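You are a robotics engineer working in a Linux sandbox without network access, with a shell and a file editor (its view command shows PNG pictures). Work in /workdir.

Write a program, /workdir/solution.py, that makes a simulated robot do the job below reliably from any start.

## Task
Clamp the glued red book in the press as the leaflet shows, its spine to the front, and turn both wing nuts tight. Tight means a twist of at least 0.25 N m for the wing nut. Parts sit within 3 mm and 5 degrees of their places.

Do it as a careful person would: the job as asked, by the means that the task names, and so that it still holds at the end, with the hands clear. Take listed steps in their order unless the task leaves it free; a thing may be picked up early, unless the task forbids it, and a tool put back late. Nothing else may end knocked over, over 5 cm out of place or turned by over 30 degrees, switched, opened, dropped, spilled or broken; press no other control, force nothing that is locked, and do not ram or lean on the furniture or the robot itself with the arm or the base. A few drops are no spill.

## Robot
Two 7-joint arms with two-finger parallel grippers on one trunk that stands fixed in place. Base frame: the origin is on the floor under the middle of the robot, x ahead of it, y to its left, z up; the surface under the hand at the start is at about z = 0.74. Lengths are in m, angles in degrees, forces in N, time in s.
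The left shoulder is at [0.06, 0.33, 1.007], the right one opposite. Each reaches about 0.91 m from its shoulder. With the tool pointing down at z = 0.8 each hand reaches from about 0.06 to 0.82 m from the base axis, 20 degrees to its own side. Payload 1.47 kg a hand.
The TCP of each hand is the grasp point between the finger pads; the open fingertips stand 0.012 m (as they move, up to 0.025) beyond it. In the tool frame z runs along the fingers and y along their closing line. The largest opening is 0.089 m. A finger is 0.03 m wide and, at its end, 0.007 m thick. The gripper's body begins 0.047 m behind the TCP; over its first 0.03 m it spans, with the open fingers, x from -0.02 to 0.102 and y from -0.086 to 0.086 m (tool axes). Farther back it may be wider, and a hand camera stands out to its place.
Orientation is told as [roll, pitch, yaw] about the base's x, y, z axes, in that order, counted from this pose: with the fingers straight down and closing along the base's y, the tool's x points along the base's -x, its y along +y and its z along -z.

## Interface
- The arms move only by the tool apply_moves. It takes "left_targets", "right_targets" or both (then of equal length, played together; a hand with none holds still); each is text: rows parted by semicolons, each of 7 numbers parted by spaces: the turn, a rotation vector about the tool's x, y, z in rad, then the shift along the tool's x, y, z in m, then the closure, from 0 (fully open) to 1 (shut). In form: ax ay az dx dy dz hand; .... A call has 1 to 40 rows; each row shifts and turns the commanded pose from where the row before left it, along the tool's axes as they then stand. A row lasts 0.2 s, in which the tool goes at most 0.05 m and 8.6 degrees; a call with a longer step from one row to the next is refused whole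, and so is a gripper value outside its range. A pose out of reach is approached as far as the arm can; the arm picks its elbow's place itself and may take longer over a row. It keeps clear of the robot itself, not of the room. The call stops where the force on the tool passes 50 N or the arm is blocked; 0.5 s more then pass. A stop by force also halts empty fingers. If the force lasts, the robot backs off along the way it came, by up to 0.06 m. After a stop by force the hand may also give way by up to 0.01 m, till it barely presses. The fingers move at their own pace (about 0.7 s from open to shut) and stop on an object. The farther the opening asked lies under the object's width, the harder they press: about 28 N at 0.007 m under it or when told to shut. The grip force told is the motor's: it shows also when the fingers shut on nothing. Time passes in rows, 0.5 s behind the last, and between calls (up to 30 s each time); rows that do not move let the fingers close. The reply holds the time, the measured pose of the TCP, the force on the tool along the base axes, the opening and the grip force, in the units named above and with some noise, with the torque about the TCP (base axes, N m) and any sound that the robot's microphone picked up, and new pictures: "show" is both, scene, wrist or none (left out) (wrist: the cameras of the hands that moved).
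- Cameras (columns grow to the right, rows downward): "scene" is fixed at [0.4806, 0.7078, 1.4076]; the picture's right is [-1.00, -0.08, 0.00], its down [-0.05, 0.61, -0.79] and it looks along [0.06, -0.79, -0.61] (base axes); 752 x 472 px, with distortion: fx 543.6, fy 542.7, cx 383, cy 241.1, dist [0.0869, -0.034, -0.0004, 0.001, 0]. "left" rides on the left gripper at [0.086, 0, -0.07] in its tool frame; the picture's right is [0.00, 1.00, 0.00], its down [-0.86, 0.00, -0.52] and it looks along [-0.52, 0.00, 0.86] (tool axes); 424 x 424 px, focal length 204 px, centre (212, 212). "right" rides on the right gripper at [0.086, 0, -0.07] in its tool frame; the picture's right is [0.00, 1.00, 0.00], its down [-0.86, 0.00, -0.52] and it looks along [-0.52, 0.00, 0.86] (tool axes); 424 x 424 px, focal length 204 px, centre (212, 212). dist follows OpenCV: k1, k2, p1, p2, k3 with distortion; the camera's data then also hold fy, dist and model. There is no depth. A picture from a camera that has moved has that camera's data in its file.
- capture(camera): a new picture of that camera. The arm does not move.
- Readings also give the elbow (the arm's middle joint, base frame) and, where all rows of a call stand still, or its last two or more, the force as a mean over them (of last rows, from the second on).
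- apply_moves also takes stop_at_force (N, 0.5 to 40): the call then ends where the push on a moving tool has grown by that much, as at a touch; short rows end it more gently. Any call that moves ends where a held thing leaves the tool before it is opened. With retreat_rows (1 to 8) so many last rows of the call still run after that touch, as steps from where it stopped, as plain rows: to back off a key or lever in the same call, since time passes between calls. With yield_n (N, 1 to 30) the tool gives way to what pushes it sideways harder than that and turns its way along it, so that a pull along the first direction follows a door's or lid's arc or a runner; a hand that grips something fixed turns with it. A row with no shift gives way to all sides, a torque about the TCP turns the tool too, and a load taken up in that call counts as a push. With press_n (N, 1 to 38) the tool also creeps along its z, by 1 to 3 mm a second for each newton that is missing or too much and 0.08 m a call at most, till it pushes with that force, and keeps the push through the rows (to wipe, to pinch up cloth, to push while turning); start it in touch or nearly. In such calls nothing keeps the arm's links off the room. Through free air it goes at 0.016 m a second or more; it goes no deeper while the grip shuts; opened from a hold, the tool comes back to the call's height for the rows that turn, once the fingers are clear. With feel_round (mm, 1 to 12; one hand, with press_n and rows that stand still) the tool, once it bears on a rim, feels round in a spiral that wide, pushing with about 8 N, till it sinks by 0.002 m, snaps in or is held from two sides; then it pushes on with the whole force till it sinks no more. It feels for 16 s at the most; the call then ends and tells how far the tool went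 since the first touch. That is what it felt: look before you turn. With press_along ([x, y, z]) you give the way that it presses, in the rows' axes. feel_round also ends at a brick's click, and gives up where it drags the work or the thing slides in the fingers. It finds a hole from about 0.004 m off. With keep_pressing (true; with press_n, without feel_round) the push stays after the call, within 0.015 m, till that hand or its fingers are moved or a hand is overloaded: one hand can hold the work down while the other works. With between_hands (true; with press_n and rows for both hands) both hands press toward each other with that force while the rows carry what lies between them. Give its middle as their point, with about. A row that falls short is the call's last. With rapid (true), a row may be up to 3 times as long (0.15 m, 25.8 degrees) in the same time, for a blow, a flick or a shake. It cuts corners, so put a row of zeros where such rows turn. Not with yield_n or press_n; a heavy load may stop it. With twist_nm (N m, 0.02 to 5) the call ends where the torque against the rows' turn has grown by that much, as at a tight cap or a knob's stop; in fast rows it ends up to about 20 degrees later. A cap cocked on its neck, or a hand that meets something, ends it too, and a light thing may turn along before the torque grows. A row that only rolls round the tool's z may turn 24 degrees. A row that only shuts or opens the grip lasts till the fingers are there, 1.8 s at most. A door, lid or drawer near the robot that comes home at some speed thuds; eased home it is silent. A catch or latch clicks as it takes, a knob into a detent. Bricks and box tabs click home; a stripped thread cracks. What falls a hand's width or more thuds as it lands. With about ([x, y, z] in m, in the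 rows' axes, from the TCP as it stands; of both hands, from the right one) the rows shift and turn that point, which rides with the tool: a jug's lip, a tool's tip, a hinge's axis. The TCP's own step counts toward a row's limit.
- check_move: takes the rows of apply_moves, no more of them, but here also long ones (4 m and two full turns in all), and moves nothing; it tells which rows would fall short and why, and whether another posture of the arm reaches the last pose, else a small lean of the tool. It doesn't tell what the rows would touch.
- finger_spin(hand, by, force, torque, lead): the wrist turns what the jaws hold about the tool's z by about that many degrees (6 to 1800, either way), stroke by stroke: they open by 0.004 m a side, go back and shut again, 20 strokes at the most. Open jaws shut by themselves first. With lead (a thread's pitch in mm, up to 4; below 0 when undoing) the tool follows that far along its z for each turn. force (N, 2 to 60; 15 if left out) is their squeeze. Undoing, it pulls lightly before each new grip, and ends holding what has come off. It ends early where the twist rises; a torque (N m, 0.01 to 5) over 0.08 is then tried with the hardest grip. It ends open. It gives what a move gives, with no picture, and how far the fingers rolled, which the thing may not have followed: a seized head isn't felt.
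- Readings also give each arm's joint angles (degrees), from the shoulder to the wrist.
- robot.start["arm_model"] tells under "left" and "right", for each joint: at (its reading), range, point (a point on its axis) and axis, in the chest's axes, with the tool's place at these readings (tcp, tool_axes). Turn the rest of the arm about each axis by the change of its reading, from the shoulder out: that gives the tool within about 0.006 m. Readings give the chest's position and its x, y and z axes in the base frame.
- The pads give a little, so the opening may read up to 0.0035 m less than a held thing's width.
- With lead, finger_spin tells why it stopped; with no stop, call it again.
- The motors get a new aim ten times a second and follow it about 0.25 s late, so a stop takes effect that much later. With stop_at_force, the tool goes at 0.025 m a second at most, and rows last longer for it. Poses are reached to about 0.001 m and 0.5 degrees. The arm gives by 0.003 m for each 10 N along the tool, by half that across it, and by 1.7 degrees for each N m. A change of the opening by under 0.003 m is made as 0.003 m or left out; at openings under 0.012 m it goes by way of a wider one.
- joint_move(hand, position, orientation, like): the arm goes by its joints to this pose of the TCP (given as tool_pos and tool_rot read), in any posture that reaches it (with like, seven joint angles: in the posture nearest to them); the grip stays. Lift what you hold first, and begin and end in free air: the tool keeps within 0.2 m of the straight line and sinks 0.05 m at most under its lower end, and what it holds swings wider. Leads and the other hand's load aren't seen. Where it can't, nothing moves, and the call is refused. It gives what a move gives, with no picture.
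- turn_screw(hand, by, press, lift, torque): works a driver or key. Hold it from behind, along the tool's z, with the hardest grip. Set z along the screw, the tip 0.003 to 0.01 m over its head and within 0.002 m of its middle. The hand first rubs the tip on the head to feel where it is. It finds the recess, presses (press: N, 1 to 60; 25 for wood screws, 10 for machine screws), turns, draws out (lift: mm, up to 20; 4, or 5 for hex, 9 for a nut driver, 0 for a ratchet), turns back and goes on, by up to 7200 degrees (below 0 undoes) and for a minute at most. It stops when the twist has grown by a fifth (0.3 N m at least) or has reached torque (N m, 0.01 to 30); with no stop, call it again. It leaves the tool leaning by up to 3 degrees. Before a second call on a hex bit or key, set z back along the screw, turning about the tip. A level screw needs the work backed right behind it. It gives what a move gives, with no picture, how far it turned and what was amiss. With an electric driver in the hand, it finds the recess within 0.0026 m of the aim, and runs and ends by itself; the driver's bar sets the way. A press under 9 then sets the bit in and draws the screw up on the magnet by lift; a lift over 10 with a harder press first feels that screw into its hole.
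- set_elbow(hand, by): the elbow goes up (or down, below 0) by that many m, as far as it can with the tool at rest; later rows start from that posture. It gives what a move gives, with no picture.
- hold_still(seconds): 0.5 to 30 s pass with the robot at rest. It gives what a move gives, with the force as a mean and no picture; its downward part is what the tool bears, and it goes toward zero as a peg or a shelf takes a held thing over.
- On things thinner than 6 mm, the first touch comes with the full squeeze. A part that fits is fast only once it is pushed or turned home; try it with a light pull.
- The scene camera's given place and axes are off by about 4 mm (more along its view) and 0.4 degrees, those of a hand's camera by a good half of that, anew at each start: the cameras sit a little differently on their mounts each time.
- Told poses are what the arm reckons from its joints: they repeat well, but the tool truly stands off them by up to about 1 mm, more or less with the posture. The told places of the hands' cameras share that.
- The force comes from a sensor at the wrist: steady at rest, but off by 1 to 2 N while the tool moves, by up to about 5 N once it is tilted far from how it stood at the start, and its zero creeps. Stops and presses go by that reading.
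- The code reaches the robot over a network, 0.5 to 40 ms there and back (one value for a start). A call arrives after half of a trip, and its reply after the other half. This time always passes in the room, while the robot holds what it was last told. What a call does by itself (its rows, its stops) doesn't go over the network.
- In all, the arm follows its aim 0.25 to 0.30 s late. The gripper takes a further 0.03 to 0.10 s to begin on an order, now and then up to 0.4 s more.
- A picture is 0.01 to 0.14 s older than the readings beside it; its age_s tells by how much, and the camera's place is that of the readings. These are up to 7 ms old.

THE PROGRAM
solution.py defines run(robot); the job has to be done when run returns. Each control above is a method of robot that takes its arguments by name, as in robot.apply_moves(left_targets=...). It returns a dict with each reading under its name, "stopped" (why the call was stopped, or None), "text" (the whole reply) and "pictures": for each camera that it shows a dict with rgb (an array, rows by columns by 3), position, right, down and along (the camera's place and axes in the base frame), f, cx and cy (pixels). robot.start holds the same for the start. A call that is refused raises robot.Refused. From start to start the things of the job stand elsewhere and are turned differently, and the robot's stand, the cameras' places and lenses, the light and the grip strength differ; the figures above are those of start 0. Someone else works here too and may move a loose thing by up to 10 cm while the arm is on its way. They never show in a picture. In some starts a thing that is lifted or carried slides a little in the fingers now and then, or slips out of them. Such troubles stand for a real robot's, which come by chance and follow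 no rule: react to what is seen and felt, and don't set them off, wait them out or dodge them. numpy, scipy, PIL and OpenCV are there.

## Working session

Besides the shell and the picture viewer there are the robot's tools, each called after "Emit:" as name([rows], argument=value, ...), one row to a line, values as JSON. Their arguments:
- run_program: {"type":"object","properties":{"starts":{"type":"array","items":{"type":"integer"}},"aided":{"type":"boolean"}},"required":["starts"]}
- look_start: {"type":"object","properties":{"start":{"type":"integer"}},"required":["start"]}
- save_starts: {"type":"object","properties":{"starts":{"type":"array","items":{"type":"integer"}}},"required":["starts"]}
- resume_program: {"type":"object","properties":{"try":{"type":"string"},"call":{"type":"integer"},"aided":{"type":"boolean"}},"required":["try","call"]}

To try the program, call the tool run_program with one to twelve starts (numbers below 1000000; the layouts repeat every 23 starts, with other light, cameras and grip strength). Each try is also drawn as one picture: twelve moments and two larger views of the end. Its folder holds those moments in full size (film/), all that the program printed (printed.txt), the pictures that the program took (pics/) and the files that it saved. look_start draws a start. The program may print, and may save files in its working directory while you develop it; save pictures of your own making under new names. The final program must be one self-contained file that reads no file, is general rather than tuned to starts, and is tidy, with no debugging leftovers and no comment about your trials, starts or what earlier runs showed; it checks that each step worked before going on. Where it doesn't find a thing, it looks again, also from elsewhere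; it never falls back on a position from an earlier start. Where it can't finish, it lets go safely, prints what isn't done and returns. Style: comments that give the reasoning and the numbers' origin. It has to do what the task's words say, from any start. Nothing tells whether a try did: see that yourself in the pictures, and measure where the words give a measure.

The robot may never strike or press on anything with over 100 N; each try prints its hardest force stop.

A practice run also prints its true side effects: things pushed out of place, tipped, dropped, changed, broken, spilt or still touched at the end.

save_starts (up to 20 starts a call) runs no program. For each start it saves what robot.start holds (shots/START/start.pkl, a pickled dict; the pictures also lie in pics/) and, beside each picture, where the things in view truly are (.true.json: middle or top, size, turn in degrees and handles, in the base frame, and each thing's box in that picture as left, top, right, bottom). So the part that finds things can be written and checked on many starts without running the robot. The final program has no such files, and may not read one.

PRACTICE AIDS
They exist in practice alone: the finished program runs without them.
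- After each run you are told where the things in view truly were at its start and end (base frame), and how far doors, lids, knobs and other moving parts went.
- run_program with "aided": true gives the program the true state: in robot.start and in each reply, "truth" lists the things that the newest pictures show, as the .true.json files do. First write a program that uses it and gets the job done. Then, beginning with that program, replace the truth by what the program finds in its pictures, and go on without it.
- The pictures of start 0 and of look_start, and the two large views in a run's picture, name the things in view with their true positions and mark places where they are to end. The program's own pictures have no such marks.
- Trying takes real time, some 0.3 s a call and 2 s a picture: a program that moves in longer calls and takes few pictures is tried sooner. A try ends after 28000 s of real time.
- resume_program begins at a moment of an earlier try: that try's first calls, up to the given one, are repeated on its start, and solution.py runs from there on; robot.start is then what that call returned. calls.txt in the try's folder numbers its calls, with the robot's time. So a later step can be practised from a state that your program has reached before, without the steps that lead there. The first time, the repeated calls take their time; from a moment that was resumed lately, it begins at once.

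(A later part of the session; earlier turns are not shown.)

```bash
cd /workdir; cat src/60_job.py
```

```text
# ---------------------------------------------------------------------------- taking and placing

def pinch(width, corner, lean, toward):
    """The tool, camera on top, with the lowest corners of its fingers either side of a point."""
    axes = tool_axes(toward + 180, lean, toward)
    return pose(corner - axes @ (-HALF_FINGER, 0, tip_beyond(width)), axes)


class Fitter(Bench):
    """Takes parts up and sets them down by sight and touch."""

    def holding(self, hand, part, T, grip, reach=REACH - 2):
        """The tool's pose for a part at T. Out of reach, a long part is pitched about its length."""
        return hand.eased(T @ grip, T[:3, 3], T[:3, 1] if part.shape.radius > 40 else None, reach)

    def best_grip(self, hand, part, width, grips, over, seat, pitch):
        """The cheapest of some grips that can be taken where the part lies and brought to its seat, if any can.

        Over the seat the part may hang askew by pitch degrees at the most. To its own cost a grip adds
        for that, for a skew at the taking, for a wrist that is wound far, and for little play in the opening.
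        """
        yaws = range(0, 360, 10 if part.shape is WASHER else 180)
        options = []
        for grip, cost in grips:
            there = self.holding(hand, part, over, grip)
            pitched = angle_between(there, over @ grip)
            for yaw in yaws if pitched <= pitch else ():
                lying = part.T @ pose(axes=turn(Z, yaw))
                here = self.holding(hand, part, lying, grip)
                skew, wound = angle_between(here, lying @ grip), abs(hand.wind(here) - 180)
                if skew <= 15 and wound < 140:
                    options += [(cost + 2 * pitched + 3 * skew + wound / 40 + 60 / play, grip, lying, here,
                                 shifted(there, (seat - over)[:3, 3]), width + play) for play in (24, 10)]
        for _, grip, lying, here, there, opening in sorted(options, key=lambda o: o[0]):
            # The fingers come within 1.5 mm of what the part rests on, so wider margins are checked 4 mm higher.
            if (self.clear(shifted(here, Z * 4), opening, 3.5) and self.clear(here, width, 0.5, [part]) and
                    self.clear(shifted(there, Z * 4), width + 10, 2, [part])):
                part.T = lying
                return grip, width, opening
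        return None

    def deepest_pinch(self, part, frame):
        """With the tool on its way along a frame's z: how deep it gets round a part, its pose, and the part's width."""
        x, y, z = at(inv(frame) @ part.T, part.shape.points).T
        y, z = y[abs(x) < HALF_FINGER], z[abs(x) < HALF_FINGER]
        bite, best = min(2, np.ptp(z) / 2), None
        for tips in z.min() + np.arange(bite + 0.1, min(35, np.ptp(z) + 2), 0.5):
            # Both pads have to get a bite of the part's body, not just meet one raised edge of it.
            met, bitten = y[z < tips + 1], y[z < tips - bite]
            width, aside = np.ptp(met), (met.min() + met.max()) / 2
            if max(6, width - 4) < np.ptp(bitten) < FULL_OPEN - 18 and abs(aside) < 7:
                T = frame @ pose((0, aside, tips - tip_beyond(width)))
                way_in = [shifted(T, Z * over) for over in ([0] if best else (0, 25, 60))]
                if not (self.clear(T, width, 0.2, [part]) and all(self.clear(U, width + 14, 0.2) for U in way_in)):
                    break
                best = tips - z.min(), T, width
        return best

    def any_grip(self, hand, part):
        """A pinch on a part however it lies, as deep, central and square as there is room for."""
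        middle, along = at(part.T, part.shape.middle), part.T[:3, 1]
        face = part.T[:3, np.argmax(abs(part.T[2, :3]))]
        square = swing_of(-face * np.sign(face[2]))
        # Each way is a spin of the tool and a slant of it; a group of ways is tried only if those before it all fail.
        spins = range(0, 360, 30 if part.shape is WASHER else 90 if part.upright is NUT else 180)
        groups = [itertools.product(spins, np.linspace(square, 0 * square, int(np.linalg.norm(square) / 5 + 1.5)))]
        if part.upright is NUT:
            # Best is by its wing tips, with the camera on the side that its top points to. To right a nut that
            # is on its back, the hand has to begin leant backward, as far as the camera clears the mat.
            own = part.T @ part.shape.own
            middle, along, face = at(own, Z * WING[2, 1]), np.cross(own[:3, 1], Z), Z
            along = -along * np.sign(along @ own[:3, 2] + 1e-9)
            groups = [[(0, unit(np.cross(-Z, along)) * back) for back in (37, 31) if tilt_of(own) > 100],
                      [(0, 0 * Z)], [(180, 0 * Z)], [(90, 0 * Z), (270, 0 * Z)]]
        # Close beside the press, the hand has to lean away from that.
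        groups += [itertools.product(spins, [turn(Z, b) @ X * lean for b in range(0, 360, 45)])
                   for lean in (15, 30, 45)]
        for ways in groups:
            options = []
            for (spin, slant), offset in itertools.product(ways, (0, -0.2, 0.2, -0.36, 0.36)):
                axes = rotation(slant) @ tool_axes(bearing(rotation(-slant) @ along) + spin)
                centre = middle + axes[:, 0] * offset * part.shape.radius
                frame = hand.eased(pose(centre - axes[:, 2] * 35, axes), centre, reach=REACH)
                found = abs(hand.wind(frame) - 180) < 145 and self.deepest_pinch(part, frame)
                if found:
                    depth, T, width = found
                    options.append((15 * abs(offset) + 40 * abs(frame[:3, 1] @ face) - depth, T, width))
            if options:
                _, T, width = min(options, key=lambda o: o[0])
                return inv(part.T) @ T, width, width + 14
        raise DeadEnd(f'the {part.name} lies where the hand cannot take it')

    def take(self, hand, part, stance, plan):
        """Look at the part from above, go down round it, look again, and grip it.

        plan gives the tool's pose in the part's frame, the part's width there, and the opening to come
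        with. It holds for one stance, within 8 degrees of level; only a washer may be more askew.
        With no stance given it holds however the part lies.
        """
        for _ in range(5):
            if part.T is None:
                self.find(part)
            suits = stance is None or part.shape is stance and (stance is WASHER or tilt_of(part.T) < 8)
            way = suits and plan()
            if not way:
                self.take(hand, part, None, lambda: self.any_grip(hand, part))
                raise Trouble(f'the {part.name} lay awkwardly and is set down anew')
            (grip, width, opening), planned = way, part.T

            def stayed():
                # The open fingers leave 5 mm a side at least. A part that has moved further needs a new plan.
                return (self.follow(part, hand.look()) and np.linalg.norm(part.place - planned[:3, 3]) < 5 and
                        angle_between(part.T, planned) < 12)

            self.travel(hand, shifted(self.holding(hand, part, part.T, grip), Z * 60), opening)
            if not stayed():
                continue
            goal = self.holding(hand, part, part.T, grip)
            if hand.move(goal, 5, stop_at_force=7):
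                # A touch within the last 2.5 mm is only the mat under the fingertips.
                if hand.T[2, 3] > goal[2, 3] + 2.5:
                    raise Trouble(f'the fingers met something beside the {part.name}')
                hand.move(shifted(hand.T, Z * 1.5))
            if not stayed():
                continue
            goal = self.holding(hand, part, part.T, grip)
            if np.linalg.norm((goal - hand.T)[:2, 3]) > 1.2:
                hand.settle(shifted(goal, Z * (hand.aim[2, 3] - goal[2, 3])), 1)
            # Where a part can only be had right at the ground, the fingertips feel for that.
            if stance is None and not self.clear(shifted(goal, -Z), width, 0, [part]):
                hand.grip(width + 8)
                hand.feel(shifted(hand.aim, Z * -5), 3)
                hand.move(shifted(hand.aim, -Z))
            hand.grip(0)
            # A tilted part squares up between the pads, and may turn out much narrower than it looked.
            if (width - PAD_GIVE if stance else 5) < hand.width < width + PAD_GIVE:
                return self.hold(hand, part, grip)
            hand.grip(opening)
        raise Trouble(f'the {part.name} could not be gripped')

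    def hold(self, hand, part, grip):
        """The pads centre a part and square it; the other ways it stays as it lay."""
        off = twist_of(inv(hand.T) @ part.T @ grip) * (1, 0, 1, 0, 1, 0)
        hand.load, hand.hold, hand.gripped, part.views = part, pose_of(off) @ inv(grip), hand.width, []

    def watch_load(self, hand):
        """See the press and the load in one picture, so that the camera's errors cancel."""
        view, part = hand.look(), hand.load
        self.watch_press(view)
        # It may have slid between the pads, or swivelled about their closing line.
        guesses = [hand.T @ pose(axes=turn(Y, swivel)) @ hand.hold @ pose(-Z * slide)
                   for swivel in (0, -8, 8, -16, 16) for slide in (0, 4, 8, 12)]
        # Less of a load shows than of a part on the bench, and its sides only edge on.
        if self.best_fit(view, part, guesses, IN_FINGERS) < 0.75 * SEEN:
            part.T = guesses[0]
            raise Trouble(f'the {part.name} was not where it should be in the fingers')
        hand.hold = inv(hand.T) @ part.T

    def present(self, hand, seat, within, aside=(0, 0, 0)):
        """Carry the load to a pose in the bed's frame, trimmed by sight.

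        Where it would hide its goal there, or be mistaken for it, it is looked at a little aside and above.
        """
        def goal(offset=(0, 0, 0)):
            return self.holding(hand, hand.load, self.bed.T @ seat @ pose(offset), inv(hand.hold))

        self.travel(hand, goal(aside))
        for _ in range(3):
            self.watch_load(hand)
            if np.linalg.norm((goal(aside) - hand.T)[:3, 3]) < 4:
                break
            hand.move(goal(aside), 10)
        if any(aside):
            hand.move(goal(Z * aside[2]))
            if hand.feel(goal(), 4):
                raise Trouble(f'the {hand.load.name} hangs lower than it seemed to')
        hand.settle(goal(), within)

    def lower(self, hand, height, force=4):
        """Lower the load till it bears, which should be at about this height; gives the height reached."""
        # The give of arm and pads and the stop's delay use up to 4 mm, and seen from above, a load's height may be
        # misjudged by twice that.
        if not hand.feel(shifted(hand.aim, Z * (height - 15 - self.on_bed(hand.load.T)[2, 3])), force):
            raise Trouble(f'the {hand.load.name} met nothing where it should bear')
        return self.on_bed(hand.load.T)[2, 3]

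    @staticmethod
    def thread(hand, goes_on):
        """Try a washer or nut on its rod. It has to be within 1 mm, so after a miss try that far to each side."""
        over = hand.aim
        for heading in (0, 180, 60, 240, 120, 300, None):
            if goes_on():
                return
            hand.move(shifted(hand.aim, Z * (over - hand.aim)[2, 3]), 5)
            if heading is not None:
                hand.settle(shifted(over, turn(Z, heading) @ X), 0.35)
        raise Trouble(f'the {hand.load.name} does not go on its rod')

    def let_go(self, hand, rise=45):
        hand.load = None
        hand.grip(hand.width + 12)
        hand.move(shifted(hand.aim, Z * rise))

    def put_down(self, hand):
        """Set the load on the open mat, the way up that it lay.

        A tumbled nut is tipped toward upright: it falls on its foot from within 40 degrees. If the grip doesn't
        allow that, the nut is laid where there is room for a better one.
        """
        part = hand.load
        x, _, z = (hand.hold @ part.shape.own)[:3, 2]
        lean = np.degrees(np.arctan2(x, -z) if part.upright is NUT else np.arcsin(hand.hold[0, 2]))
        righted = -36 < lean < MOST_LEAN + 36
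        lean = np.clip(lean, 0, MOST_LEAN) * righted
        # Long parts go along the mat, as they came. A steep lean is easiest straight ahead.
        liked = bearing(hand.aim[:3, 0]) if part.shape is WASHER else 0 if lean > 48 else -hand.sign * 90
        # A washer goes on one of its strips, where the fingers get past its rim, and a nut well clear of the leaflet.
        xs = range(-150, -20 if part.upright is NUT else 50, 15)
        places = ([(STRIP_X, y, STRIP_TOP) for y in STRIP_YS] if part.shape is WASHER else
                  [(x, hand.sign * y, 0) for y in range(20, 390, 25) for x in xs])
        places.sort(key=lambda place: np.linalg.norm(at(self.kit.T, place) - part.place))
        for room, swerve, place in itertools.product((1, 0.6, 0.3), (0, 30, -30, 60, -60, 90, -90), places):
            spot = self.kit.T @ pose(place, turn(Z, liked + swerve + 90))
            extent = part.upright.high[:2].clip(16) + np.multiply((35, 20 if righted else 110), room)
            probe = Thing('room', Shape([box(*np.c_[-extent, extent], (1, 30))], spacing=8), spot)
            if any(probe.touches(t, 0) for t in self.obstacles(part)):
                continue
            T = pose(axes=spot[:3, :3] @ tool_axes(90, lean, -90))
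            # Pressed on the mat, a nut would pop out of a pinch on its wing tips; it is let go 3 mm short.
            lowest = min(at(T @ hand.hold, part.shape.corners)[:, 2].min() - 6 * (part.upright is NUT),
                         at(T, hand_shape(round(hand.width)).corners)[:, 2].min())
            T = shifted(T, spot[:3, 3] - np.r_[at(T @ hand.hold, part.shape.middle)[:2], lowest])
            if (hand.stretch(T) < REACH and abs(hand.wind(T) - 180) < 140 and
                    self.clear(shifted(T, Z * 4), hand.width + 12, 3, [part])):
                break
        else:
            raise DeadEnd(f'there is no room to set the {part.name} down')
        # It may hang lower than it did, so the last stretch goes by feel.
        self.carry_low(hand, shifted(T, Z * 30))
        laid = pose((*part.place[:2], spot[2, 3]), turn(Z, bearing(part.T[:3, 1]) - 90))
        hand.load = part.T = None
        hand.feel(shifted(T, Z * -3), 3)
        self.let_go(hand)
        # A nut tumbles as it is let go, and has to be looked for.
        part.T = None if part.upright is NUT else laid

    def inspect(self, hand, part, seat, within=2.5):
        """See that a part sits at a place, by default well within the 3 mm and 5 degrees allowed.

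        From any one side its edges may happen to run together with others, so in doubt it is seen from two more.
        """
        # A nut may have turned by any amount, and the turn of a round part is of no account.
        yaws = range(0, 180, 20) if part.shape is NUT else [0]
        for lookout in (None, *LOOKOUTS[:2]):
< truncated lines 257-332 >
...de} {what}', functools.partial(step, i), parts[i] in done)
                      for i, side in enumerate(('left', 'right'))]
        steps.append(('wing nuts tight', self.tighten, self.tight))
        return [(name, step) for name, step, done in steps if not done]

    def raise_fence(self):
        """A lying fence offers only its edges. Laid to jut out over the bed's front, it offers its faces."""
        # 11.5 of its 32 mm jut out, so its middle is safely borne.
        fence, jutting = self.fence, pose((BED_FRONT + 4.5, 0, BED_TOP))
        hand = self.bring_long(fence, 32, 1.5, jutting, 8, 8)
        self.lower(hand, BED_TOP)
        self.let_go(hand)
        self.inspect(hand, fence, jutting)
        # The fingers slope by 20 degrees to keep the knuckles off the mat, and tip the fence up as they shut.
        tipped = fence.T @ turned(pose((16, 0, 4), turn(Y, -90)), (16, 0, 0), Y, 20)
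        grip = pinch(8, Z * 23, 25, -90)
        self.travel(hand, tipped @ shifted(grip, Z * 35), 38)
        if hand.move(tipped @ grip, 4, stop_at_force=5):
            raise Trouble('the fingers did not get round the fence')
        hand.grip(0)
        if abs(hand.width - 8) > PAD_GIVE:
            raise Trouble('the fingers did not get the fence by its faces')
        fence.shape, fence.T = FENCE, tipped
        self.hold(hand, fence, grip)

    def fit_fence(self):
        if self.fence.shape is LYING_FENCE:
            self.raise_fence()
        seat = pose((SLOT_X, 0, SLOT_FLOOR))
        # The slot is 12 deep, and the fingertips stay 3 over the bed.
        hand = self.bring_long(self.fence, 8, 15, seat, BED_TOP + 6 - SLOT_FLOOR, 10, (-20, 0, 15))
        if self.lower(hand, SLOT_FLOOR) > BED_TOP - 3:
            raise Trouble('the fence missed its slot')
        self.let_go(hand, 60)
        # From straight above, the empty slot would look just like the fence. From this far in front, the fence
        # shows its face, and hides the rear edges of bed and mat.
        hand.move(shifted(hand.aim, (-130, 0, 10)))
        self.confirm(hand, self.fence, seat)

    def lay_book(self):
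        """Fore edge down on the bed, spine on the lower finger, finger out; then a push toward the fence."""
        hand, book = self.left, self.book
        if book.shape is LYING_BOOK:
            lying = self.on_bed(book.T)
            if abs(lying[2, 3] - BED_TOP) > 3 or abs(wrap(bearing(lying[:3, 0]), 180)) > 20:
                raise DeadEnd('the book lies flat, wider than the hand opens')
            # It can only have come to lie so from the hand, which held it spine to the front.
            book.shape, book.T = BOOK, book.T @ pose(axes=turn(Z, 180 * (lying[0, 0] < 0))) @ LYING_BOOK.own
        # The book is 24 thick, and is held 22 deep at its spine.
        middle = BED_TOP + 12
        bed, seat, grip = self.bed.T, pose((FENCE_FACE, 0, middle), turn(Y, -90)), pinch(24, Z * 86, 25, -90)

        def fingertip(opening, x, z):
            """The tool with the foremost corner of its lower pad at a place in the bed's frame."""
            axes = (tilted @ grip)[:3, :3]
            corner = (-HALF_FINGER, -opening / 2 * np.sign(axes[2, 1]), tip_beyond(opening))
            return bed @ pose((x, 0, z) - axes @ corner, axes)

        # The fore edge comes down at x = 30, so that the spine juts out over the bed's front with room for the
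        # finger under it. The slope is the least that keeps the lower knuckle off whatever lies before the press.
        for slope in (20, 25, 30, 35, 40):
            tilted = turned(shifted(seat, X * (30 - FENCE_FACE)), (30, 0, BED_TOP), Y, slope)
            low = BED_TOP - 3 - 13 * np.tan(np.radians(slope))
            if all(self.clear(fingertip(50, x, low), 50, 3, [book]) for x in (-62, -75, -90)):
                break
        else:
            raise DeadEnd('there is no room for the hand in front of the press')

        if angle_between(book.T, self.bed.T @ seat) > 45:
            # Only this way round does the title end up on the left, as in the leaflet.
            self.take(hand, book, BOOK, lambda: self.clear(book.T @ grip, 48, 3) and
                      abs(hand.wind(book.T @ grip) - 180) < 150 and (grip, 24, 48))
            self.present(hand, shifted(tilted, Z * 10), 0.7)
            self.lower(hand, tilted[2, 3], 3)
            bed, hand.load, book.T = self.bed.T, None, self.bed.T @ seat
            hand.grip(34)
            hand.move(fingertip(50, -62, low), 3, opening=50)
            hand.move(fingertip(50, -90, low))
            hand.move(fingertip(0, -90, middle), opening=0)
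        else:
            self.travel(hand, fingertip(0, min(-90, at(self.on_bed(book.T), Z * BOOK_WIDE)[0] - 15), middle), 0)

        # The fence is loose in its slot and tips at a touch too light to feel. So the first push
        # stays short by more than the arm can err, and a look from above tells what is missing.
        spine = FENCE_FACE - BOOK_WIDE - 2
        for _ in range(4):
            hand.feel(fingertip(0, spine, middle), 6)
            hand.move(shifted(hand.aim, X * -15))
            self.travel(hand, self.bed.T @ pose((10, 30, 160), tool_axes(90, 30, -90)), FULL_OPEN)
            self.inspect(hand, book, seat, 8)
            gap = FENCE_FACE - at(self.on_bed(book.T), [(0, -60, 0), (0, 60, 0)])[:, 0].max()
            if gap < 1.3:
                return self.confirm(hand, book, seat)
            spine += gap - 0.5
            self.travel(hand, fingertip(0, -90, middle), 0)
        raise Trouble('the book does not go up to the fence')

    def lay_board(self):
        """Held by its batten, the board goes midway between the rods, 1 mm short of the fence."""
        seat = pose((0.5, 0, BOOK_TOP))
        hand = self.bring_long(self.board, 35.5, 12, seat, 8, 8)
        self.lower(hand, BOOK_TOP)
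        self.let_go(hand)
        self.confirm(hand, self.board, seat)

    def fit_bar(self):
        """Held level within 2 degrees, so that both rods enter at once. Once they have, it slides down by itself."""
        seat = pose((0, 0, BOARD_TOP))
        hand = self.bring_long(self.bar, 38, 3, seat, ROD_TOP + 4 - BOARD_TOP, 2)
        self.lower(hand, BOARD_TOP)
        self.let_go(hand)
        self.confirm(hand, self.bar, seat)

    def fit_washer(self, index):
        washer, side = self.washers[index], SIDES[index]
        hand, over = self.bring_round(washer, 30, (-5.5, -2.5), side, BAR_TOP + 5.5)

        def slides_down():
            # The fingertips stand out under the washer, so it is they that meet the bar.
            self.lower(hand, BAR_TOP, 3)
            return at(self.on_bed(hand.T), (-HALF_FINGER, 0, tip_beyond(30)))[2] < BAR_TOP + 2.5

        self.thread(hand, slides_down)
        self.let_go(hand, 25)
        self.confirm(hand, washer, shifted(over, Z * (BAR_TOP - over[2, 3])))

    def start_nut(self, index):
        nut, side = self.nuts[index], SIDES[index]
        self.down.discard(nut)
        hand, over = self.bring_round(nut, HUB, [1.5], side, NUT_CAUGHT)

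        def catches():
            # Once the thread has it, the nut holds against a light pull.
            self.lower(hand, NUT_CAUGHT, 3)
            return hand.feel(shifted(hand.aim, Z * 4), 3)

        self.thread(hand, catches)
        self.let_go(hand, 35)
        self.confirm(hand, nut, shifted(over, Z * (NUT_CAUGHT - over[2, 3])))

    # Turning the nuts. Clockwise from above is a falling spin, and a rising roll about the tool's z.

    @staticmethod
    def over_nut(hand, nut, spin, width, gap):
        """The tool round a nut, leant only as far as reach demands, its lowest corner a gap over the nut's foot."""
        middle = at(nut.T, Z * 10)
        axes = hand.eased(pose(middle + Z * 18, tool_axes(spin)), middle, reach=REACH - 2)[:3, :3]
        dip = (HALF_FINGER + 2) * np.linalg.norm(axes[:2, 2])
        return pose(middle + axes[:, 2] * (10 - gap - dip - tip_beyond(width)), axes)

    def hand_at(self, nut):
        """The hand that is out already, if it reaches the nut upright; else the nearer one."""
        T = pose(nut.place + Z * 30, DOWN)
        return min(self.hands, key=lambda hand: max(hand.stretch(T), REACH - 2) - 0.01 * (hand in self.out))

    def screw(self, nut, degrees):
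        """Book-keeping: a nut has been turned clockwise."""
        self.seats[nut] = self.seats[nut] @ pose(-Z * PITCH * degrees / 360, turn(Z, -degrees))
        nut.T = self.bed.T @ self.seats[nut]

    def watch_nut(self, hand, nut):
        """Go over a nut and see how its wings stand and how far down it is."""
        self.travel(hand, self.over_nut(hand, nut, hand.azimuth(nut.T) + 180, PAST_WINGS, 40), PAST_WINGS)
        self.confirm(hand, nut, self.seats[nut])

    @staticmethod
    def straddle(hand, T):
        hand.play(hand.line(hand.aim, shifted(T, Z * 35)))
        if hand.move(T, 5, stop_at_force=7):
            raise Trouble('the fingers met something beside a nut')

    def run_down(self, index):
        """Spin a nut to half a millimetre over its washer, so that the bar stays level for the other one.

        The fingers serve as a loose spanner, 28 mm wide: they push the wings round without holding the hub,
        and so drag no rod along. They meet the wings 37 degrees ahead of them, and start 10 short of that.
        """
        nut = self.nuts[index]
        hand = self.hand_at(nut)
        self.watch_nut(hand, nut)
        to_go = (self.seats[nut][2, 3] - WASHER_TOP - 0.5) / PITCH * 360
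        # Strokes of half a turn lie about the middle of the last joint's range.
        end, spin = hand.azimuth(nut.T) + 180 - 95, None
        while to_go > 5:
            start = end + 110 + wrap(bearing(nut.T[:3, 1]) - 27 - end - 110, 180)
            degrees = min(start - end - 10, to_go)
            if spin is None:
                self.straddle(hand, self.over_nut(hand, nut, start, 28, 5))
            else:
                hand.roll(spin - start)
            hand.grip(28)
            bears = hand.roll(degrees + 10, PITCH * degrees / 360, twist_nm=0.3)
            hand.grip(PAST_WINGS)
            self.screw(nut, degrees)
            spin, to_go = start - degrees - 10, 0 if bears else to_go - degrees
        self.down.add(nut)

    def twist_nut(self, nut):
        """Tighten a nut in strokes of 72 degrees with the fingers shut on its hub; gives how far it turned.

        The hub slips in the pads until the wings bear, 24 degrees behind the tool; a stroke starts 9 short of that.
        """
        hand = self.hand_at(nut)
        self.watch_nut(hand, nut)
        middle, total = hand.azimuth(nut.T) + 180, 0
        for stroke in range(12):
            spin = middle + 35 + wrap(bearing(nut.T[:3, 1]) - 15 - middle - 35, 180)
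            # A leant tool swings about the rod with the nut; its lean is chosen for the middle of the stroke.
            T = turned(self.over_nut(hand, nut, spin - 35, HUB, 3), nut.place, Z, 35)
            if stroke == 0:
                self.straddle(hand, T)
            else:
                hand.play(hand.line(hand.aim, T))
            hand.settle(T, 0.5)
            slack = hand.torque[2]
            hand.grip(0)
            if abs(hand.width - HUB) > PAD_GIVE:
                raise Trouble('the fingers did not close on the hub of a nut')
            begun = hand.T

            def wound(degrees):
                return hand.eased(shifted(turned(begun, nut.place, Z, -degrees), -Z * PITCH * degrees / 360))

            hand.play([wound(a) for a in range(3, 73, 3)], twist_nm=0.3)
            # A stop takes the load off the hand, so the twist is built up anew and read at rest. Against a
            # tight nut it grows by 0.024 N m a degree.
            for degrees in np.arange(angle_between(begun, hand.T) + 1, 77, 1.5):
                hand.play([wound(degrees)] * 3)
                if abs(hand.torque[2] - slack) > TIGHT:
                    break
            tight = abs(hand.torque[2] - slack) > TIGHT
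            degrees = max(0, angle_between(begun, hand.T) - 9)
            hand.grip(PAST_WINGS)
            self.screw(nut, degrees)
            total += degrees
            if tight:
                return total
        raise Trouble('a wing nut does not get tight')

    def tighten(self):
        """In turn, since the bar rocks on the batten, until one is still tight after the other's turn."""
        for n, nut in zip(range(8), itertools.cycle(self.nuts[::-1])):
            # Building up the twist on a nut that stays put takes some 20 degrees of the tool.
            if self.twist_nut(nut) < 25 and n > 1:
                self.tight = True
                return
        raise Trouble('the wing nuts do not stay tight')

    # When things go wrong

    def back_off(self):
        """Lift a load clear; an empty hand opens, draws back the way its fingers point, and will look anew."""
        for hand in self.out:
            with self.trying():
                # After a stop the arm coasts on a little.
                hand.rest()
                hand.aim = hand.T
                if not hand.load:
                    for part in self.parts:
                        if part not in self.seats and self.hand_for(part) is hand:
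                            part.T = None
                    hand.grip(max(hand.opening, hand.width + 12))
                hand.move(shifted(hand.aim, 30 * (Z if hand.load else -hand.aim[:3, 2])), 5)

    @contextlib.contextmanager
    def trying(self):
        try:
            yield
        except (Trouble, self.robot.Refused) as trouble:
            print(f'Mishap: {trouble}')
            self.mishaps += getattr(trouble, 'weight', 2)

    def work(self):
        """Do the first step that isn't done, over and over; each step begins by looking."""
        while self.mishaps < PATIENCE:
            with self.trying():
                if self.bed.T is None:
                    self.survey()
                for hand in self.hands:
                    if hand.load:
                        self.put_down(hand)
                while self.to_do():
                    self.find_missing()
                    self.to_do()[0][1]()
                return
            self.back_off()

    def leave(self):
        """Put down what is still in hand, at worst on whatever is under it, and take the hands away."""
        for hand in list(self.out):
            with self.trying():
                if hand.load:
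                    self.put_down(hand)
            with self.trying():
                if hand.load:
                    hand.feel(shifted(hand.aim, Z * (self.kit.place[2] - MAT_THICK - hand.aim[2, 3])), 3)
                    self.let_go(hand)
            with self.trying():
                self.park(hand)


def run(robot):
    job = Job(robot)
    job.work()
    job.leave()
    missing = [name for name, _ in job.to_do()]
    print('Not done: ' + ', '.join(missing) if missing else 'The book is clamped and both wing nuts are tight.')
```

```bash
cd /workdir; sed -n 250,340p src/60_job.py
```

```text
        """See that a part sits at a place, by default well within the 3 mm and 5 degrees allowed.

        From any one side its edges may happen to run together with others, so in doubt it is seen from two more.
        """
        # A nut may have turned by any amount, and the turn of a round part is of no account.
        yaws = range(0, 180, 20) if part.shape is NUT else [0]
        for lookout in (None, *LOOKOUTS[:2]):
            view, part.T = self.look_from(hand, lookout) if lookout else hand.look(), self.bed.T @ seat
            self.watch_press(view)
            guesses = [self.bed.T @ seat @ pose(axes=turn(Z, yaw)) for yaw in yaws]
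            share = self.best_fit(view, part, guesses, ON_ROD if part.shape is NUT else self.leeway(part))
            off = twist_of(inv(seat) @ self.on_bed(part.T))
            square = part.shape in (WASHER, NUT) or np.linalg.norm(off[3:]) < 1.2 * within
            if share > SEEN * part.shape.crisp and square and np.linalg.norm(off[:3]) < within:
                return
        if share < SURE * part.shape.crisp:
            part.T = None
        raise Trouble(f'the {part.name} is not seen at its place')

    def confirm(self, hand, part, seat):
        self.seats.pop(part, None)
        self.inspect(hand, part, seat)
        self.seats[part] = self.on_bed(part.T)

    def bring_long(self, part, width, height, seat, lift, pitch, aside=(0, 0, 0)):
        """Take fence, board or bar from its own end of the bench and hold it lift over its seat.

        The fingertips go down to height on the part. They lean along it, best by 30 degrees: that saves
        reach, and brings the camera straight over the load and its goal.
        """
        hand, over = self.hand_for(part), shifted(seat, Z * lift)
        grips = [(pinch(width, np.array([0, hand.sign * (offset + HALF_FINGER * np.cos(np.radians(2 * lean))), height]),
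                        lean, -hand.sign * 90), offset / 8 + abs(lean - 30) / 4)
                 for lean in (30, 38, 45, 20, 10) for offset in (0, 20, 40, 60) if offset < part.shape.high[1] / 2]
        if not hand.load:
            self.take(hand, part, part.shape,
                      lambda: self.best_grip(hand, part, width, grips, self.bed.T @ over, self.bed.T @ seat, pitch))
        # The bar's holes are 0.35 mm wider than the rods on each side.
        self.present(hand, over, 0.35 if part is self.bar else 0.7, aside)
        return hand

    def bring_round(self, part, width, heights, side, seat_height):
        """Take a washer or nut by its rim, the fingertips at one of some heights on it, and hold it over a rod.

        Leant by 40 degrees or more, away from the shoulder, the right hand reaches either rod, and its camera
        looks straight down through the part.
        """
        hand = self.hand_for(part)
        heading = hand.azimuth(self.bed.T @ pose((0, side * ROD_Y, 0))) - bearing(self.bed.T[:3, 0])
        over = pose((0, side * ROD_Y, ROD_TOP + 4), turn(Z, heading - 90))
        grips = [(pinch(width, Z * height, lean, 90), abs(lean - 40) / 4 + 2 * height)
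                 for lean in (40, 45, 50, 55, 35) for height in heights]
        seat = shifted(over, Z * (seat_height - over[2, 3]))
        self.take(hand, part, part.upright,
                  lambda: self.best_grip(hand, part, width, grips, self.bed.T @ over, self.bed.T @ seat, 0.1))
        self.present(hand, over, 0.35, (0, -35, 10))
        return hand, over


# ---------------------------------------------------------------------------- the leaflet's steps

# Asked is 0.25 N m. This leaves room for the sensor's error, and is far from what strips a thread.
TIGHT = 0.45
# The weight of mishaps at which the job is given up: many small ones, or three dead ends.
PATIENCE = 25


class Job(Fitter):

    def __init__(self, robot):
        super().__init__(robot)
        self.down, self.tight, self.mishaps = set(), False, 0

    def to_do(self):
        """The steps that are not done, in the leaflet's order."""
        steps = [('fence in its slot', self.fit_fence, self.fence in self.seats),
                 ('book on the bed', self.lay_book, self.book in self.seats),
                 ('pressing board on the book', self.lay_board, self.board in self.seats),
                 ('cross bar on the rods', self.fit_bar, self.bar in self.seats)]
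        for what, step, parts, done in (('washer on its rod', self.fit_washer, self.washers, self.seats),
                                        ('wing nut on its rod', self.start_nut, self.nuts, self.seats),
                                        ('wing nut run down', self.run_down, self.nuts, self.down)):
            steps += [(f'{side} {what}', functools.partial(step, i), parts[i] in done)
                      for i, side in enumerate(('left', 'right'))]
        steps.append(('wing nuts tight', self.tighten, self.tight))
        return [(name, step) for name, step, done in steps if not done]

    def raise_fence(self):
        """A lying fence offers only its edges. Laid to jut out over the bed's front, it offers its faces."""
        # 11.5 of its 32 mm jut out, so its middle is safely borne.
        fence, jutting = self.fence, pose((BED_FRONT + 4.5, 0, BED_TOP))
```

```bash
cd /workdir; cat src/50_bench.py
```

```text
# ---------------------------------------------------------------------------- knowing the bench

# How far a thing may be off from where it is thought to be, as shifts and turns in its own axes.
RESTING = (8, 8, 0.2, 0.1, 0.1, 8)
ASKEW = (8, 8, 6, 20, 20, 8)
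PROPPED = (8, 8, 1, 2.5, 2.5, 8)
IN_LOCATORS = (1.5, 1.5, 0.1, 0.03, 0.03, 0.7)
ON_ROD = (0.5, 0.5, 3, 0.1, 0.1, 15)
IN_FINGERS = (0.6, 1, 5, 1.5, 0.5, 0.5)
# The share of a thing's edges that has to be found: for it to count as seen, for a single picture to
# settle where it lies, and for no other explanation to be worth trying.
SEEN, SURE, WELL_SEEN = 0.55, 0.67, 0.78

# Places of the TCP over the bed's frame for the left hand, with spin, lean and its bearing. The first
# three see the bed from three sides, which tells the camera's mount; the others see the hand's side.
LOOKOUTS = [((-90, 120, 205), 60, 20, -70), ((-70, 0, 205), 160, 35, -15), ((-70, -60, 210), 250, 15, 60),
            ((-150, 290, 205), 180, 25, 0), ((-110, 380, 205), 90, 25, -90)]
MORE_LOOKOUTS = [((-40, 300, 210), 170, 30, -10), ((-190, 90, 205), 150, 25, -30), ((-150, 430, 205), 200, 25, 20)]


class Bench:
    """Where things are, and how a hand gets about among them."""

    def __init__(self, robot):
        self.robot = robot
        self.left, self.right = self.hands = Hand(robot, 'left'), Hand(robot, 'right')
        self.kit, self.bed = Thing('mat', KIT), Thing('bed', BED)
        self.book, self.board = Thing('book', BOOK), Thing('pressing board', BOARD)
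        self.bar, self.fence = Thing('cross bar', BAR), Thing('fence', FENCE)
        self.washers = [Thing('washer', WASHER) for _ in SIDES]
        self.nuts = [Thing('wing nut', NUT) for _ in SIDES]
        self.parts = [self.book, self.board, self.bar, self.fence, *self.nuts, *self.washers]
        self.seats = {}                   # the parts that are in the press, in the bed's frame
        self.out = set(self.hands)        # the hands that are not parked

    def things(self, *but):
        return [t for t in (self.kit, self.bed, *self.parts) if t.T is not None and t not in but]

    def obstacles(self, *but):
        return [Thing('room', ROOM, self.kit.T), *self.things(*but)]

    def hand_for(self, part):
        """The kit has fence, book and board on the left, the rest on the right."""
        return self.left if part in (self.fence, self.book, self.board) else self.right

    def on_bed(self, T):
        return inv(self.bed.T) @ T

    # Getting about

    def clear(self, T, opening, margin, but=()):
        """Whether a hand at this pose keeps a margin from everything."""
        body = Thing('hand', hand_shape(round(opening)), T)
        return not any(body.touches(other, margin) for other in self.obstacles(*but))

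    def travel(self, hand, goal, opening=None):
        """Bring a hand to a pose, with the other one out of its way."""
        for other in self.out - {hand}:
            self.park(other)
        self.out.add(hand)
        self.cross(hand, goal, opening)

    def cross(self, hand, goal, opening=None):
        """Up, across and down. A move by the joints may sag 50 mm, so it starts that far over the rods."""
        body = hand_shape(round(hand.width)).corners
        if hand.load:
            body = np.vstack([body, at(hand.hold, hand.load.shape.corners)])
        hang = -min((body @ T[2, :3]).min() for T in [hand.aim, *hand.line(hand.aim, goal)])
        level = self.kit.place[2] + ROD_TOP + 52 + hang
        A, B = (shifted(T, Z * max(0, level - T[2, 3])) for T in (hand.aim, goal))
        if A[2, 3] > hand.aim[2, 3] + 5:
            stops = [hand.aim, A]
            # A load from near the table's front edge is brought in over the mat once it clears the parts there.
            inward = X * (self.kit.place[0] - 130 - hand.load.place[0] if hand.load else 0)
            if inward[0] > 10 and A[2, 3] > hand.aim[2, 3] + 70:
                stops[1:] = shifted(hand.aim, Z * 35), shifted(hand.aim, Z * 60 + inward), shifted(A, inward)
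            hand.play([T for leg in zip(stops, stops[1:]) for T in hand.straight(*leg)])
        hand.swing(hand.eased(B))
        if B[2, 3] > goal[2, 3] + 1 or opening not in (None, hand.opening):
            hand.move(goal, opening=opening)

    def carry_low(self, hand, goal):
        """Go straight where there is room for hand and load, so that an unsure hold has no height to fail at."""
        part, way = hand.load, hand.line(hand.aim, goal)
        loads = [Thing(part.name, part.shape, T @ hand.hold) for T in way]
        if (all(self.clear(T, hand.width, 8, [part]) for T in way) and
                not any(load.touches(t, 8) for load in loads for t in self.obstacles(part))):
            hand.play(way)
        else:
            self.travel(hand, goal)

    def park(self, hand):
        """Aside of the kit and high, where the other arm has the whole bench to itself."""
        self.cross(hand, pose(hand.shoulder + (320, hand.sign * 120, 20), tool_axes(hand.sign * 90)))
        self.out.discard(hand)

    def look_from(self, hand, lookout):
        (x, y, z), spin, lean, toward = lookout
        T = pose(at(self.kit.T, (x, hand.sign * y, z)), tool_axes(hand.sign * spin, lean, hand.sign * toward))
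        self.travel(hand, T, None if hand.load else FULL_OPEN)
        return hand.look()

    # Finding things

    def survey(self):
        """Find the press, calibrate both cameras on it, and find the parts."""
        self.kit.T = self.guess_press()
        self.park(self.left)
        taken = {}
        for hand in (self.right, self.left):
            views = taken[hand] = [self.look_from(hand, lookout) for lookout in LOOKOUTS]
            T = self.calibrate(hand, views)
            if self.bed.T is None:
                self.kit.T = self.bed.T = T
            else:
                hand.base = self.kit.T @ inv(T)
                hand.T, hand.aim = hand.base @ hand.T, hand.base @ hand.aim
                for view in views:
                    view.told, view.gripper.T = hand.base @ view.told, hand.base @ view.gripper.T
        for part in self.parts:
            hand = self.hand_for(part)
            ys = sorted((hand.sign * 480, hand.sign * -60))
            for i in (3, 4, 0, 1):
                if self.spot(part, taken[hand][i], (-280, 110), ys, taken[hand]):
                    break

    def guess_press(self):
        """The bed roughly: in the first pictures, else from higher up. The mat lies on the table at 740."""
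        views = [View(self.robot.start['pictures'][hand.side], hand) for hand in self.hands]
        for hand in (*self.hands, None):
            found = [f for view in views
                     for f in search(view, BED, 740 + MAT_THICK, (480, 880), (-300, 300), [], range(-18, 19, 6), 1)]
            score, T = max(found, key=lambda f: f[0], default=(0, None))
            if score > 0.45:
                return T
            if hand:
                hand.swing(pose((430, hand.sign * 200, 1120), tool_axes(hand.sign * 20, 15)))
                views = [hand.look()]
        raise DeadEnd('the press is not in sight')

    def calibrate(self, hand, views):
        """Fit the camera's mount so that all views agree on one pose of bed and mat; gives that pose."""
        x, y, z = self.kit.place
        guesses = [f for view in views[:3]
                   for f in search(view, BED, z, (x - 100, x + 100), (y - 100, y + 100), [], range(-18, 19, 3), 2)]
        for _, T in sorted(guesses, key=lambda f: -f[0]):
            station, hand.mount = Thing('station', STATION, T), np.eye(4)
            share, = fit(views, {station: (20, 20, 2, 0.05, 0.05, 5)}, self.things(self.kit, self.bed),
                         (12, 8, 5, 3, 2, 2), [hand])
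            if share > 0.65:
                return station.T
        raise Trouble(f'the {hand.side} camera does not make out the press')

    def tops(self, part, xs, ys):
        """The tops within xs by ys of the mat's frame that a part may lie on: height, and extent in x and y."""
        # On a thing of its own wood a part could not be told from that thing.
        big = [t for t in self.things(self.fence, *self.nuts, *self.washers)
               if t.shape.main_stuff != part.shape.main_stuff]
        for corners in [TABLE.corners] + [at(inv(self.kit.T) @ t.T, s.corners) for t in big for s in t.shape.solids]:
            low, high = np.clip([corners.min(0)[:2], corners.max(0)[:2]], *np.c_[xs, ys])
            if (high - low > max(15, part.shape.radius / 2)).all():
                top = at(self.kit.T, [(x, y, corners[:, 2].max()) for x, y in rectangle(*np.c_[low, high])])
                yield top[:, 2].mean(), *np.c_[top.min(0), top.max(0)][:2]

    def may_lie(self, trial, part):
        """Whether a part could lie so: borne from below, and neither in something nor one with its twin."""
        others = self.obstacles(part)
        slack = 1.5 + trial.shape.radius * np.linalg.norm(trial.T[:2, 2])
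        raised = Thing(part.name, trial.shape, shifted(trial.T, Z * 3))
        return any(t.holds(trial.place, slack) for t in others) and not any(
            t.holds(trial.place + Z * slack, 0) or raised.touches(t, -min(1.5 + slack / 3, 7)) or
            t.upright is part.upright and np.linalg.norm(t.place - trial.place) < 18 for t in others)

    def spot(self, part, view, xs, ys, views=()):
        """Search a picture for a part, upright or fallen, within xs by ys of the mat; tells whether it is there.

        A find is tested in all the given views. One view alone can't tell a tilt, and has to fit better.
        """
        others, best = self.things(part), 0

        @functools.cache
        def guesses(shape):
            half = 180 if shape in TUMBLED_NUTS else 90
            yaws = [0] if shape is WASHER else np.arange(-half, half, np.clip(600 // shape.radius, 5, 15))
            finds = []
            for level, *extent in self.tops(part, xs, ys):
                higher = [t for t in others if t is not self.kit and at(t.T, t.shape.middle)[2] > level]
                finds += search(view, shape, level, *extent, higher, yaws)
            return sorted((f for f in finds if f[0] > 0.3), key=lambda f: -f[0])[:8]

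        # The plainest explanations go first, and a good one ends the search.
        spreads, enough = ((RESTING, ASKEW), SEEN) if views else ([RESTING], SURE)
        for spread, shape in itertools.product(spreads, (part.upright, *FALLEN.get(part.upright, ()))):
            for score, T in guesses(shape) if best < WELL_SEEN else ():
                trial = Thing(part.name, shape, T)
                for _ in range(2 if spread is ASKEW else 1):
                    share, = fit(views or [view], {trial: spread}, others, (9, 6, 4, 2.5, 2))
                # The more freedom a fit has, the less it proves.
                share = share / shape.crisp - 0.1 * (spread is ASKEW)
                merit = share + (score - 0.6) / 4
                if (share > enough and merit > best and tilt_of(trial.T) < 55 and self.may_lie(trial, part) and
                        any(v.has_colour_of(trial) for v in views or [view])):
                    best, part.shape, part.T, part.views = merit, shape, trial.T, list(views)
        return best > 0

    @staticmethod
    def leeway(part):
        """How far a known part may be off, whichever of its faces is down."""
        up = abs(part.T[2, :3])
        spread = RESTING if up.max() > np.cos(np.radians(1.5)) else PROPPED
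        return (np.reshape(spread, (2, 3)) @ np.eye(3)[np.argsort(up, kind='stable')]).ravel()

    def best_fit(self, view, part, guesses, spread):
        """Fit a part from one guess after another, till one fits well; gives the best share."""
        best = -1
        for guess in guesses:
            trial = Thing(part.name, part.shape, guess)
            share, = fit([view], {trial: spread}, self.things(part))
            if share > best + 0.06:
                best, part.T = share, trial.T
            if best > WELL_SEEN:
                break
        return best

    def follow(self, part, view):
        """Refine a part's pose in a close picture, or search that for it; tells whether it is seen."""
        last, others = part.T, self.things(part)
        plain, leaning = (Thing(part.name, part.shape, last) for _ in range(2))

        def share_of(trial):
            return fit([view], {trial: self.leeway(trial)}, others)[0] / part.shape.crisp

        # Right where it was seen before, a part needs less proof than at a new place.
        share = share_of(plain)
        part.T = plain.T if share > (SURE if np.linalg.norm(plain.place - last[:3, 3]) > 2 else 0.9 * SEEN) else None
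        if share < WELL_SEEN and part.views:
            # It may lean on something, which only shows together with the pictures from afar.
            for _ in range(2):
                fit([*part.views, view], {leaning: ASKEW}, others)
            differs = tilt_of(inv(last) @ leaning.T) > 8 or abs(leaning.place[2] - last[2, 3]) > 4
            if ((part.T is None or differs) and share_of(leaning) > max(SURE, share + 0.1) and
                    self.may_lie(leaning, part)):
                part.T = leaning.T
        x, y, _ = (inv(self.kit.T) @ last)[:3, 3]
        return part.T is not None or self.spot(part, view, (x - 130, x + 130), (y - 130, y + 130))

    def find(self, *parts):
        """Look for parts all over the bench: from three lookouts, then from more, then with the other hand."""
        for part in parts:
            part.T = None
        for hand in sorted(self.hands, key=lambda hand: hand is not self.hand_for(parts[0])):
            views = []
            for lookout in LOOKOUTS[3:] + MORE_LOOKOUTS + LOOKOUTS[:2]:
                views.append(self.look_from(hand, lookout))
                fresh = views if len(views) == 3 else views[3:][-1:]
                parts = [part for part in parts
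                         if not any(self.spot(part, view, (-300, 150), (-520, 520), views) for view in fresh)]
                if not parts:
                    return
        raise DeadEnd(f'the {parts[0].name} is nowhere to be seen')

    def find_missing(self):
        # The right side goes first: as long as the bar is unknown, a stretch of it passes for the fence.
        for hand in (self.right, self.left):
            missing = [part for part in self.parts if part.T is None and self.hand_for(part) is hand]
            if missing:
                self.find(*missing)

    def watch_press(self, view):
        """Take the bed's pose anew: it has play, and each posture of an arm reckons a little differently."""
        fit([view], {self.bed: IN_LOCATORS}, self.things(self.bed), (4, 2.5, 2))
        for part, seat in self.seats.items():
            part.T = self.bed.T @ seat
```

```bash
cd /workdir; cat src/40_arm.py; cat build.sh res.sh upto.sh ev.sh; grep -n STEP runs/051_start343/log.txt | head -30
```

```text
# ---------------------------------------------------------------------------- an arm

DOWN = np.diag([-1.0, 1, -1])
# The wrist gets 649 mm from the shoulder. With the elbow quite straight the arm may bend the
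# wrong way and stay so, hence a margin.
REACH = 644


class Trouble(Exception):
    """A step did not go as it should. Its weight counts toward giving up."""
    weight = 1


class DeadEnd(Trouble):
    """Trouble that another go is unlikely to cure."""
    weight = 10


def tool_axes(spin, lean=0, toward=0):
    """Fingers down, spun about the vertical, then leant so that they point toward a bearing."""
    return turn(turn(Z, toward) @ Y, -lean) @ turn(Z, spin) @ DOWN


def swing_of(way):
    """The rotation vector that leans the fingers from straight down till they point this way."""
    return unit(np.cross(-Z, way)) * np.degrees(np.arccos(np.clip(-way[2], -1, 1)))


def between(A, B, step, degrees):
    """Evenly spaced poses from A, left out, to B."""
    move = twist_of(inv(A) @ B)
    n = int(max(np.linalg.norm(move[:3]) / step, np.linalg.norm(move[3:]) / degrees)) + 1
    return [A @ pose_of(move * i / n) for i in range(1, n + 1)]


class Hand:
    def __init__(self, robot, side):
        self.robot, self.side, self.sign = robot, side, 1 if side == 'left' else -1
        self.shoulder = np.array(robot.start['chest position']) * 1000 + (60, self.sign * 330, 0)
        self.mount = np.eye(4)            # where the camera truly sits, from where it is told to
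        self.base = np.eye(4)             # makes this arm's reckoning agree with the other's
        self.load = self.hold = None      # the thing in the fingers, and its pose in the tool frame
        self.gripped = 0                  # the opening at which the fingers met it
        self.read(robot.start)
        self.aim, self.opening = self.T, FULL_OPEN

    def read(self, reply):
        def get(name):
            return np.array(reply[f'{self.side}_{name}'])

        axes = Rotation.from_euler('xyz', get('tool_rot'), degrees=True).as_matrix() @ DOWN
        self.T = self.base @ pose(get('tool_pos') * 1000, axes)
        self.width = float(get('gripper_width')) * 1000
        self.force, self.torque, self.joints = get('force'), get('wrist_torque'), get('joint angles')
        if self.load:
            self.load.T = self.T @ self.hold

    # What the arm can reach

    def azimuth(self, T):
        return bearing(T[:3, 3] - self.shoulder)

    def stretch(self, T):
        """Shoulder to wrist: the wrist lies 247 mm behind the TCP and 76 mm to the side."""
        d = T[:3, 3] - self.shoulder
        along = d @ T[:3, 2]
        return np.hypot(np.sqrt(max(d @ d - along ** 2, 0)) - 76, along - 247)

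    def eased(self, T, pivot=None, axis=None, reach=REACH + 1.5):
        """The pose, leant away from the shoulder just as far as it takes to reach it."""
        if pivot is None:
            pivot = (T @ self.hold if self.load else T)[:3, 3]
        away = np.cross(T[:3, 2], T[:3, 3] - self.shoulder)
        axis = away if axis is None else axis * np.sign(axis @ away)
        for degrees in np.arange(0, 60, 0.25):
            U = turned(T, pivot, axis, degrees)
            if self.stretch(U) <= reach:
                break
        return U

    def wind(self, T, near=180):
        """How far the last joint is wound up at a pose: it has about 20 to 340 degrees."""
        upright = rotation(-swing_of(T[:3, 2])) @ T[:3, :3]
        return near + wrap(self.sign * (bearing(-upright[:, 0]) - self.azimuth(T)) - near)

    def line(self, A, B):
        """Poses from A to B that spin the way round that the last joint allows."""
        ends = [np.r_[T[:3, 3], swing_of(T[:3, 2]), self.azimuth(T) + self.sign * self.wind(T, near)]
                for T, near in ((A, self.joints[6] + 180), (B, 180))]
        d = ends[1] - ends[0]
        n = int(max(np.linalg.norm(d[:3]) / 30, (np.linalg.norm(d[3:6]) + abs(d[6])) / 7)) + 1
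        return [self.eased(pose(e[:3], rotation(e[3:6]) @ tool_axes(e[6])))
                for e in np.linspace(*ends, n + 1)[1:]]

    # Moving

    def rows(self, poses):
        steps = [twist_of(inv(A) @ B) for A, B in zip([self.aim, *poses], poses)]
        return ';'.join(' '.join(f'{v:.6f}' for v in (*np.radians(s[3:]), *s[:3] / 1000, 1 - self.opening / FULL_OPEN))
                        for s in steps)

    def play(self, poses, opening=None, **stop):
        """Go through the poses; tells whether the stop asked for came about."""
        self.opening = self.opening if opening is None else min(opening, FULL_OPEN)
        for i in range(0, len(poses), 40):
            part = poses[i:i + 40]
            reply = self.robot.apply_moves(**{f'{self.side}_targets': self.rows(part)}, **stop)
            if self.arrive(reply, part[-1], bool(stop)):
                return True
        return False

    def arrive(self, reply, T, may_stop=False):
        """Take in the reply to a move toward T; tells whether it was stopped."""
        self.read(reply)
        short = np.linalg.norm((self.T - T)[:3, 3]) > 6 or 'out of reach' in reply['text']
        # Rows add to the commanded pose, which a stop sets back to where the tool is.
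        self.aim = self.T if reply['stopped'] or short else T
        if self.load and self.width < self.gripped - PAD_GIVE:
            lost, self.load, lost.T = self.load, None, None
            raise Trouble(f'the {lost.name} slipped out of the fingers')
        if (reply['stopped'] or short) and not (reply['stopped'] and may_stop):
            raise Trouble(f'the {self.side} arm did not get where it should')
        return bool(reply['stopped'])

    def straight(self, A, B, step=20):
        return [self.eased(T) for T in between(A, B, step, 6)]

    def move(self, T, step=20, **more):
        return self.play(self.straight(self.aim, T, step), **more)

    def feel(self, T, force):
        """Go toward a pose until the hand meets something; tells whether it did."""
        return self.move(T, 2.5, stop_at_force=force)

    def settle(self, T, within):
        """Go to a pose nearby, finely. The joints stick by chance within a millimetre, so come anew till it is met."""
        aim = T
        for _ in range(6):
            detour = self.straight(self.aim, shifted(aim, (-2, 2, 3)), 10) + [shifted(aim, (-2, -2, 3))] * 2
            self.play(detour + [aim] * 2)
            off = (T - self.T)[:3, 3]
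            if np.linalg.norm(off[:2]) < within:
                break
            aim = shifted(aim, off / 3)

    def grip(self, opening):
        self.play([self.aim], opening)

    def roll(self, degrees, advance=0, **stop):
        """Turn about the fingers' own axis, which may go in longer rows than other turns."""
        shares = np.linspace(0, 1, int(abs(degrees) / 20) + 2)[1:]
        return self.play([self.aim @ pose(Z * advance * s, turn(Z, degrees * s)) for s in shares], **stop)

    def by_joints(self, T, like):
        """Try a move by the joints to a pose, in the posture nearest to some angles; tells whether it was made."""
        told = inv(self.base) @ T
        angles = Rotation.from_matrix(told[:3, :3] @ DOWN).as_euler('xyz', degrees=True)
        try:
            reply = self.robot.joint_move(hand=self.side, position=(told[:3, 3] / 1000).tolist(),
                                          orientation=angles.tolist(), like=[float(q) for q in like])
        except self.robot.Refused:
            return False
        self.arrive(reply, T)
        return True

    def pose_at(self, joints):
        """The tool's pose at some joint angles, from the arm's model."""
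        start = self.robot.start
        model = start['arm_model'][self.side]
        T = pose(np.array(model['tcp']) * 1000, np.array(model['tool_axes']).T)
        for i in reversed(range(7)):
            T = turned(T, np.array(model['point'][i]) * 1000, np.array(model['axis'][i]), joints[i] - model['at'][i])
        return self.base @ pose(np.array(start['chest position']) * 1000, np.array(start['chest axes']).T) @ T

    def unflip(self):
        """Turn the wrist back to the middle of its range, in steps that are short enough to be allowed."""
        *arm, roll, bend, spin = joints = self.joints
        level = self.T[2, 3]
        unwound = [*arm, 0, bend * np.cos(np.radians(roll)), np.clip(roll + spin, -160, 160)]
        for like in np.linspace(joints, unwound, 4)[1:]:
            T = self.pose_at(like)
            self.by_joints(shifted(T, Z * max(0, level - T[2, 3])), like)

    def swing(self, T):
        """Go by the joints to a pose in free air, elbow up and wrist in the middle of its range.

        Long runs of rows let the posture drift, so they are the last resort.
        """
        def made():
            return any(self.by_joints(T, [*shoulder, 110, 0, 50, self.wind(T) - 180])
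                       for shoulder in ([15 - self.sign * self.azimuth(T), 10, -15], self.joints[:3]))

        if made():
            return
        if abs(self.joints[4]) > 90:
            self.unflip()
            if made():
                return
        self.play(self.line(self.aim, T))

    def rest(self):
        self.read(self.robot.hold_still(seconds=0.5))

    def look(self):
        self.rest()
        return View(self.robot.capture(camera=self.side)['pictures'][self.side], self)
#!/bin/bash
cd /workdir
cat src/[0-9]*.py > solution.py
for f in "$@"; do cat $f >> solution.py; done
#!/bin/bash
# res.sh RUN CALL : build a solution that goes on from that saved step
cd /workdir; ./build.sh dbg.py
python3 - <<P >> solution.py
import glob
b=open(glob.glob('runs/$1*/s%03d.pkl'%$2)[0],'rb').read()
print('_STATE =',repr(b));print('_N = $2');print('Job.survey = _restore')
P
#!/bin/bash
# upto.sh WORD : stop the built solution once no step with that word is left
cat >> /workdir/solution.py <<P
PATIENCE = 12
_td3 = Job.to_do
Job.to_do = lambda s: _td3(s) if any('$1' in x[0] for x in _td3(s)) else []
P
#!/bin/bash
# ev.sh RUN : the events of a run
for r in runs/$1*; do echo "## $r"; grep -E "TROUBLE|=== DROP|found|Error|=== STEP.*end|^cpu" $r/log.txt | grep -v "on purpose" | sed -E 's/!!! TROUBLE [a-z_\/]*\/([a-z_]+\/[a-z_]+) /!\1 /; s/ +/ /g; s/\. / /g; s/\.\]/]/g' | awk '!/^ found/ || !seen[$2 $3 $4 $5 $6 $7]++' | cut -c1-${W:-130}; done
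19:=== STEP 37 fence in its slot
40:=== STEP 59 book on the bed
68:=== STEP 88 pressing board on the book
97:=== STEP 117 cross bar on the rods
111:=== STEP 132 cross bar on the rods
141:=== STEP 184 cross bar on the rods
151:=== STEP 204 cross bar on the rods
214:=== STEP 307 cross bar on the rods
```

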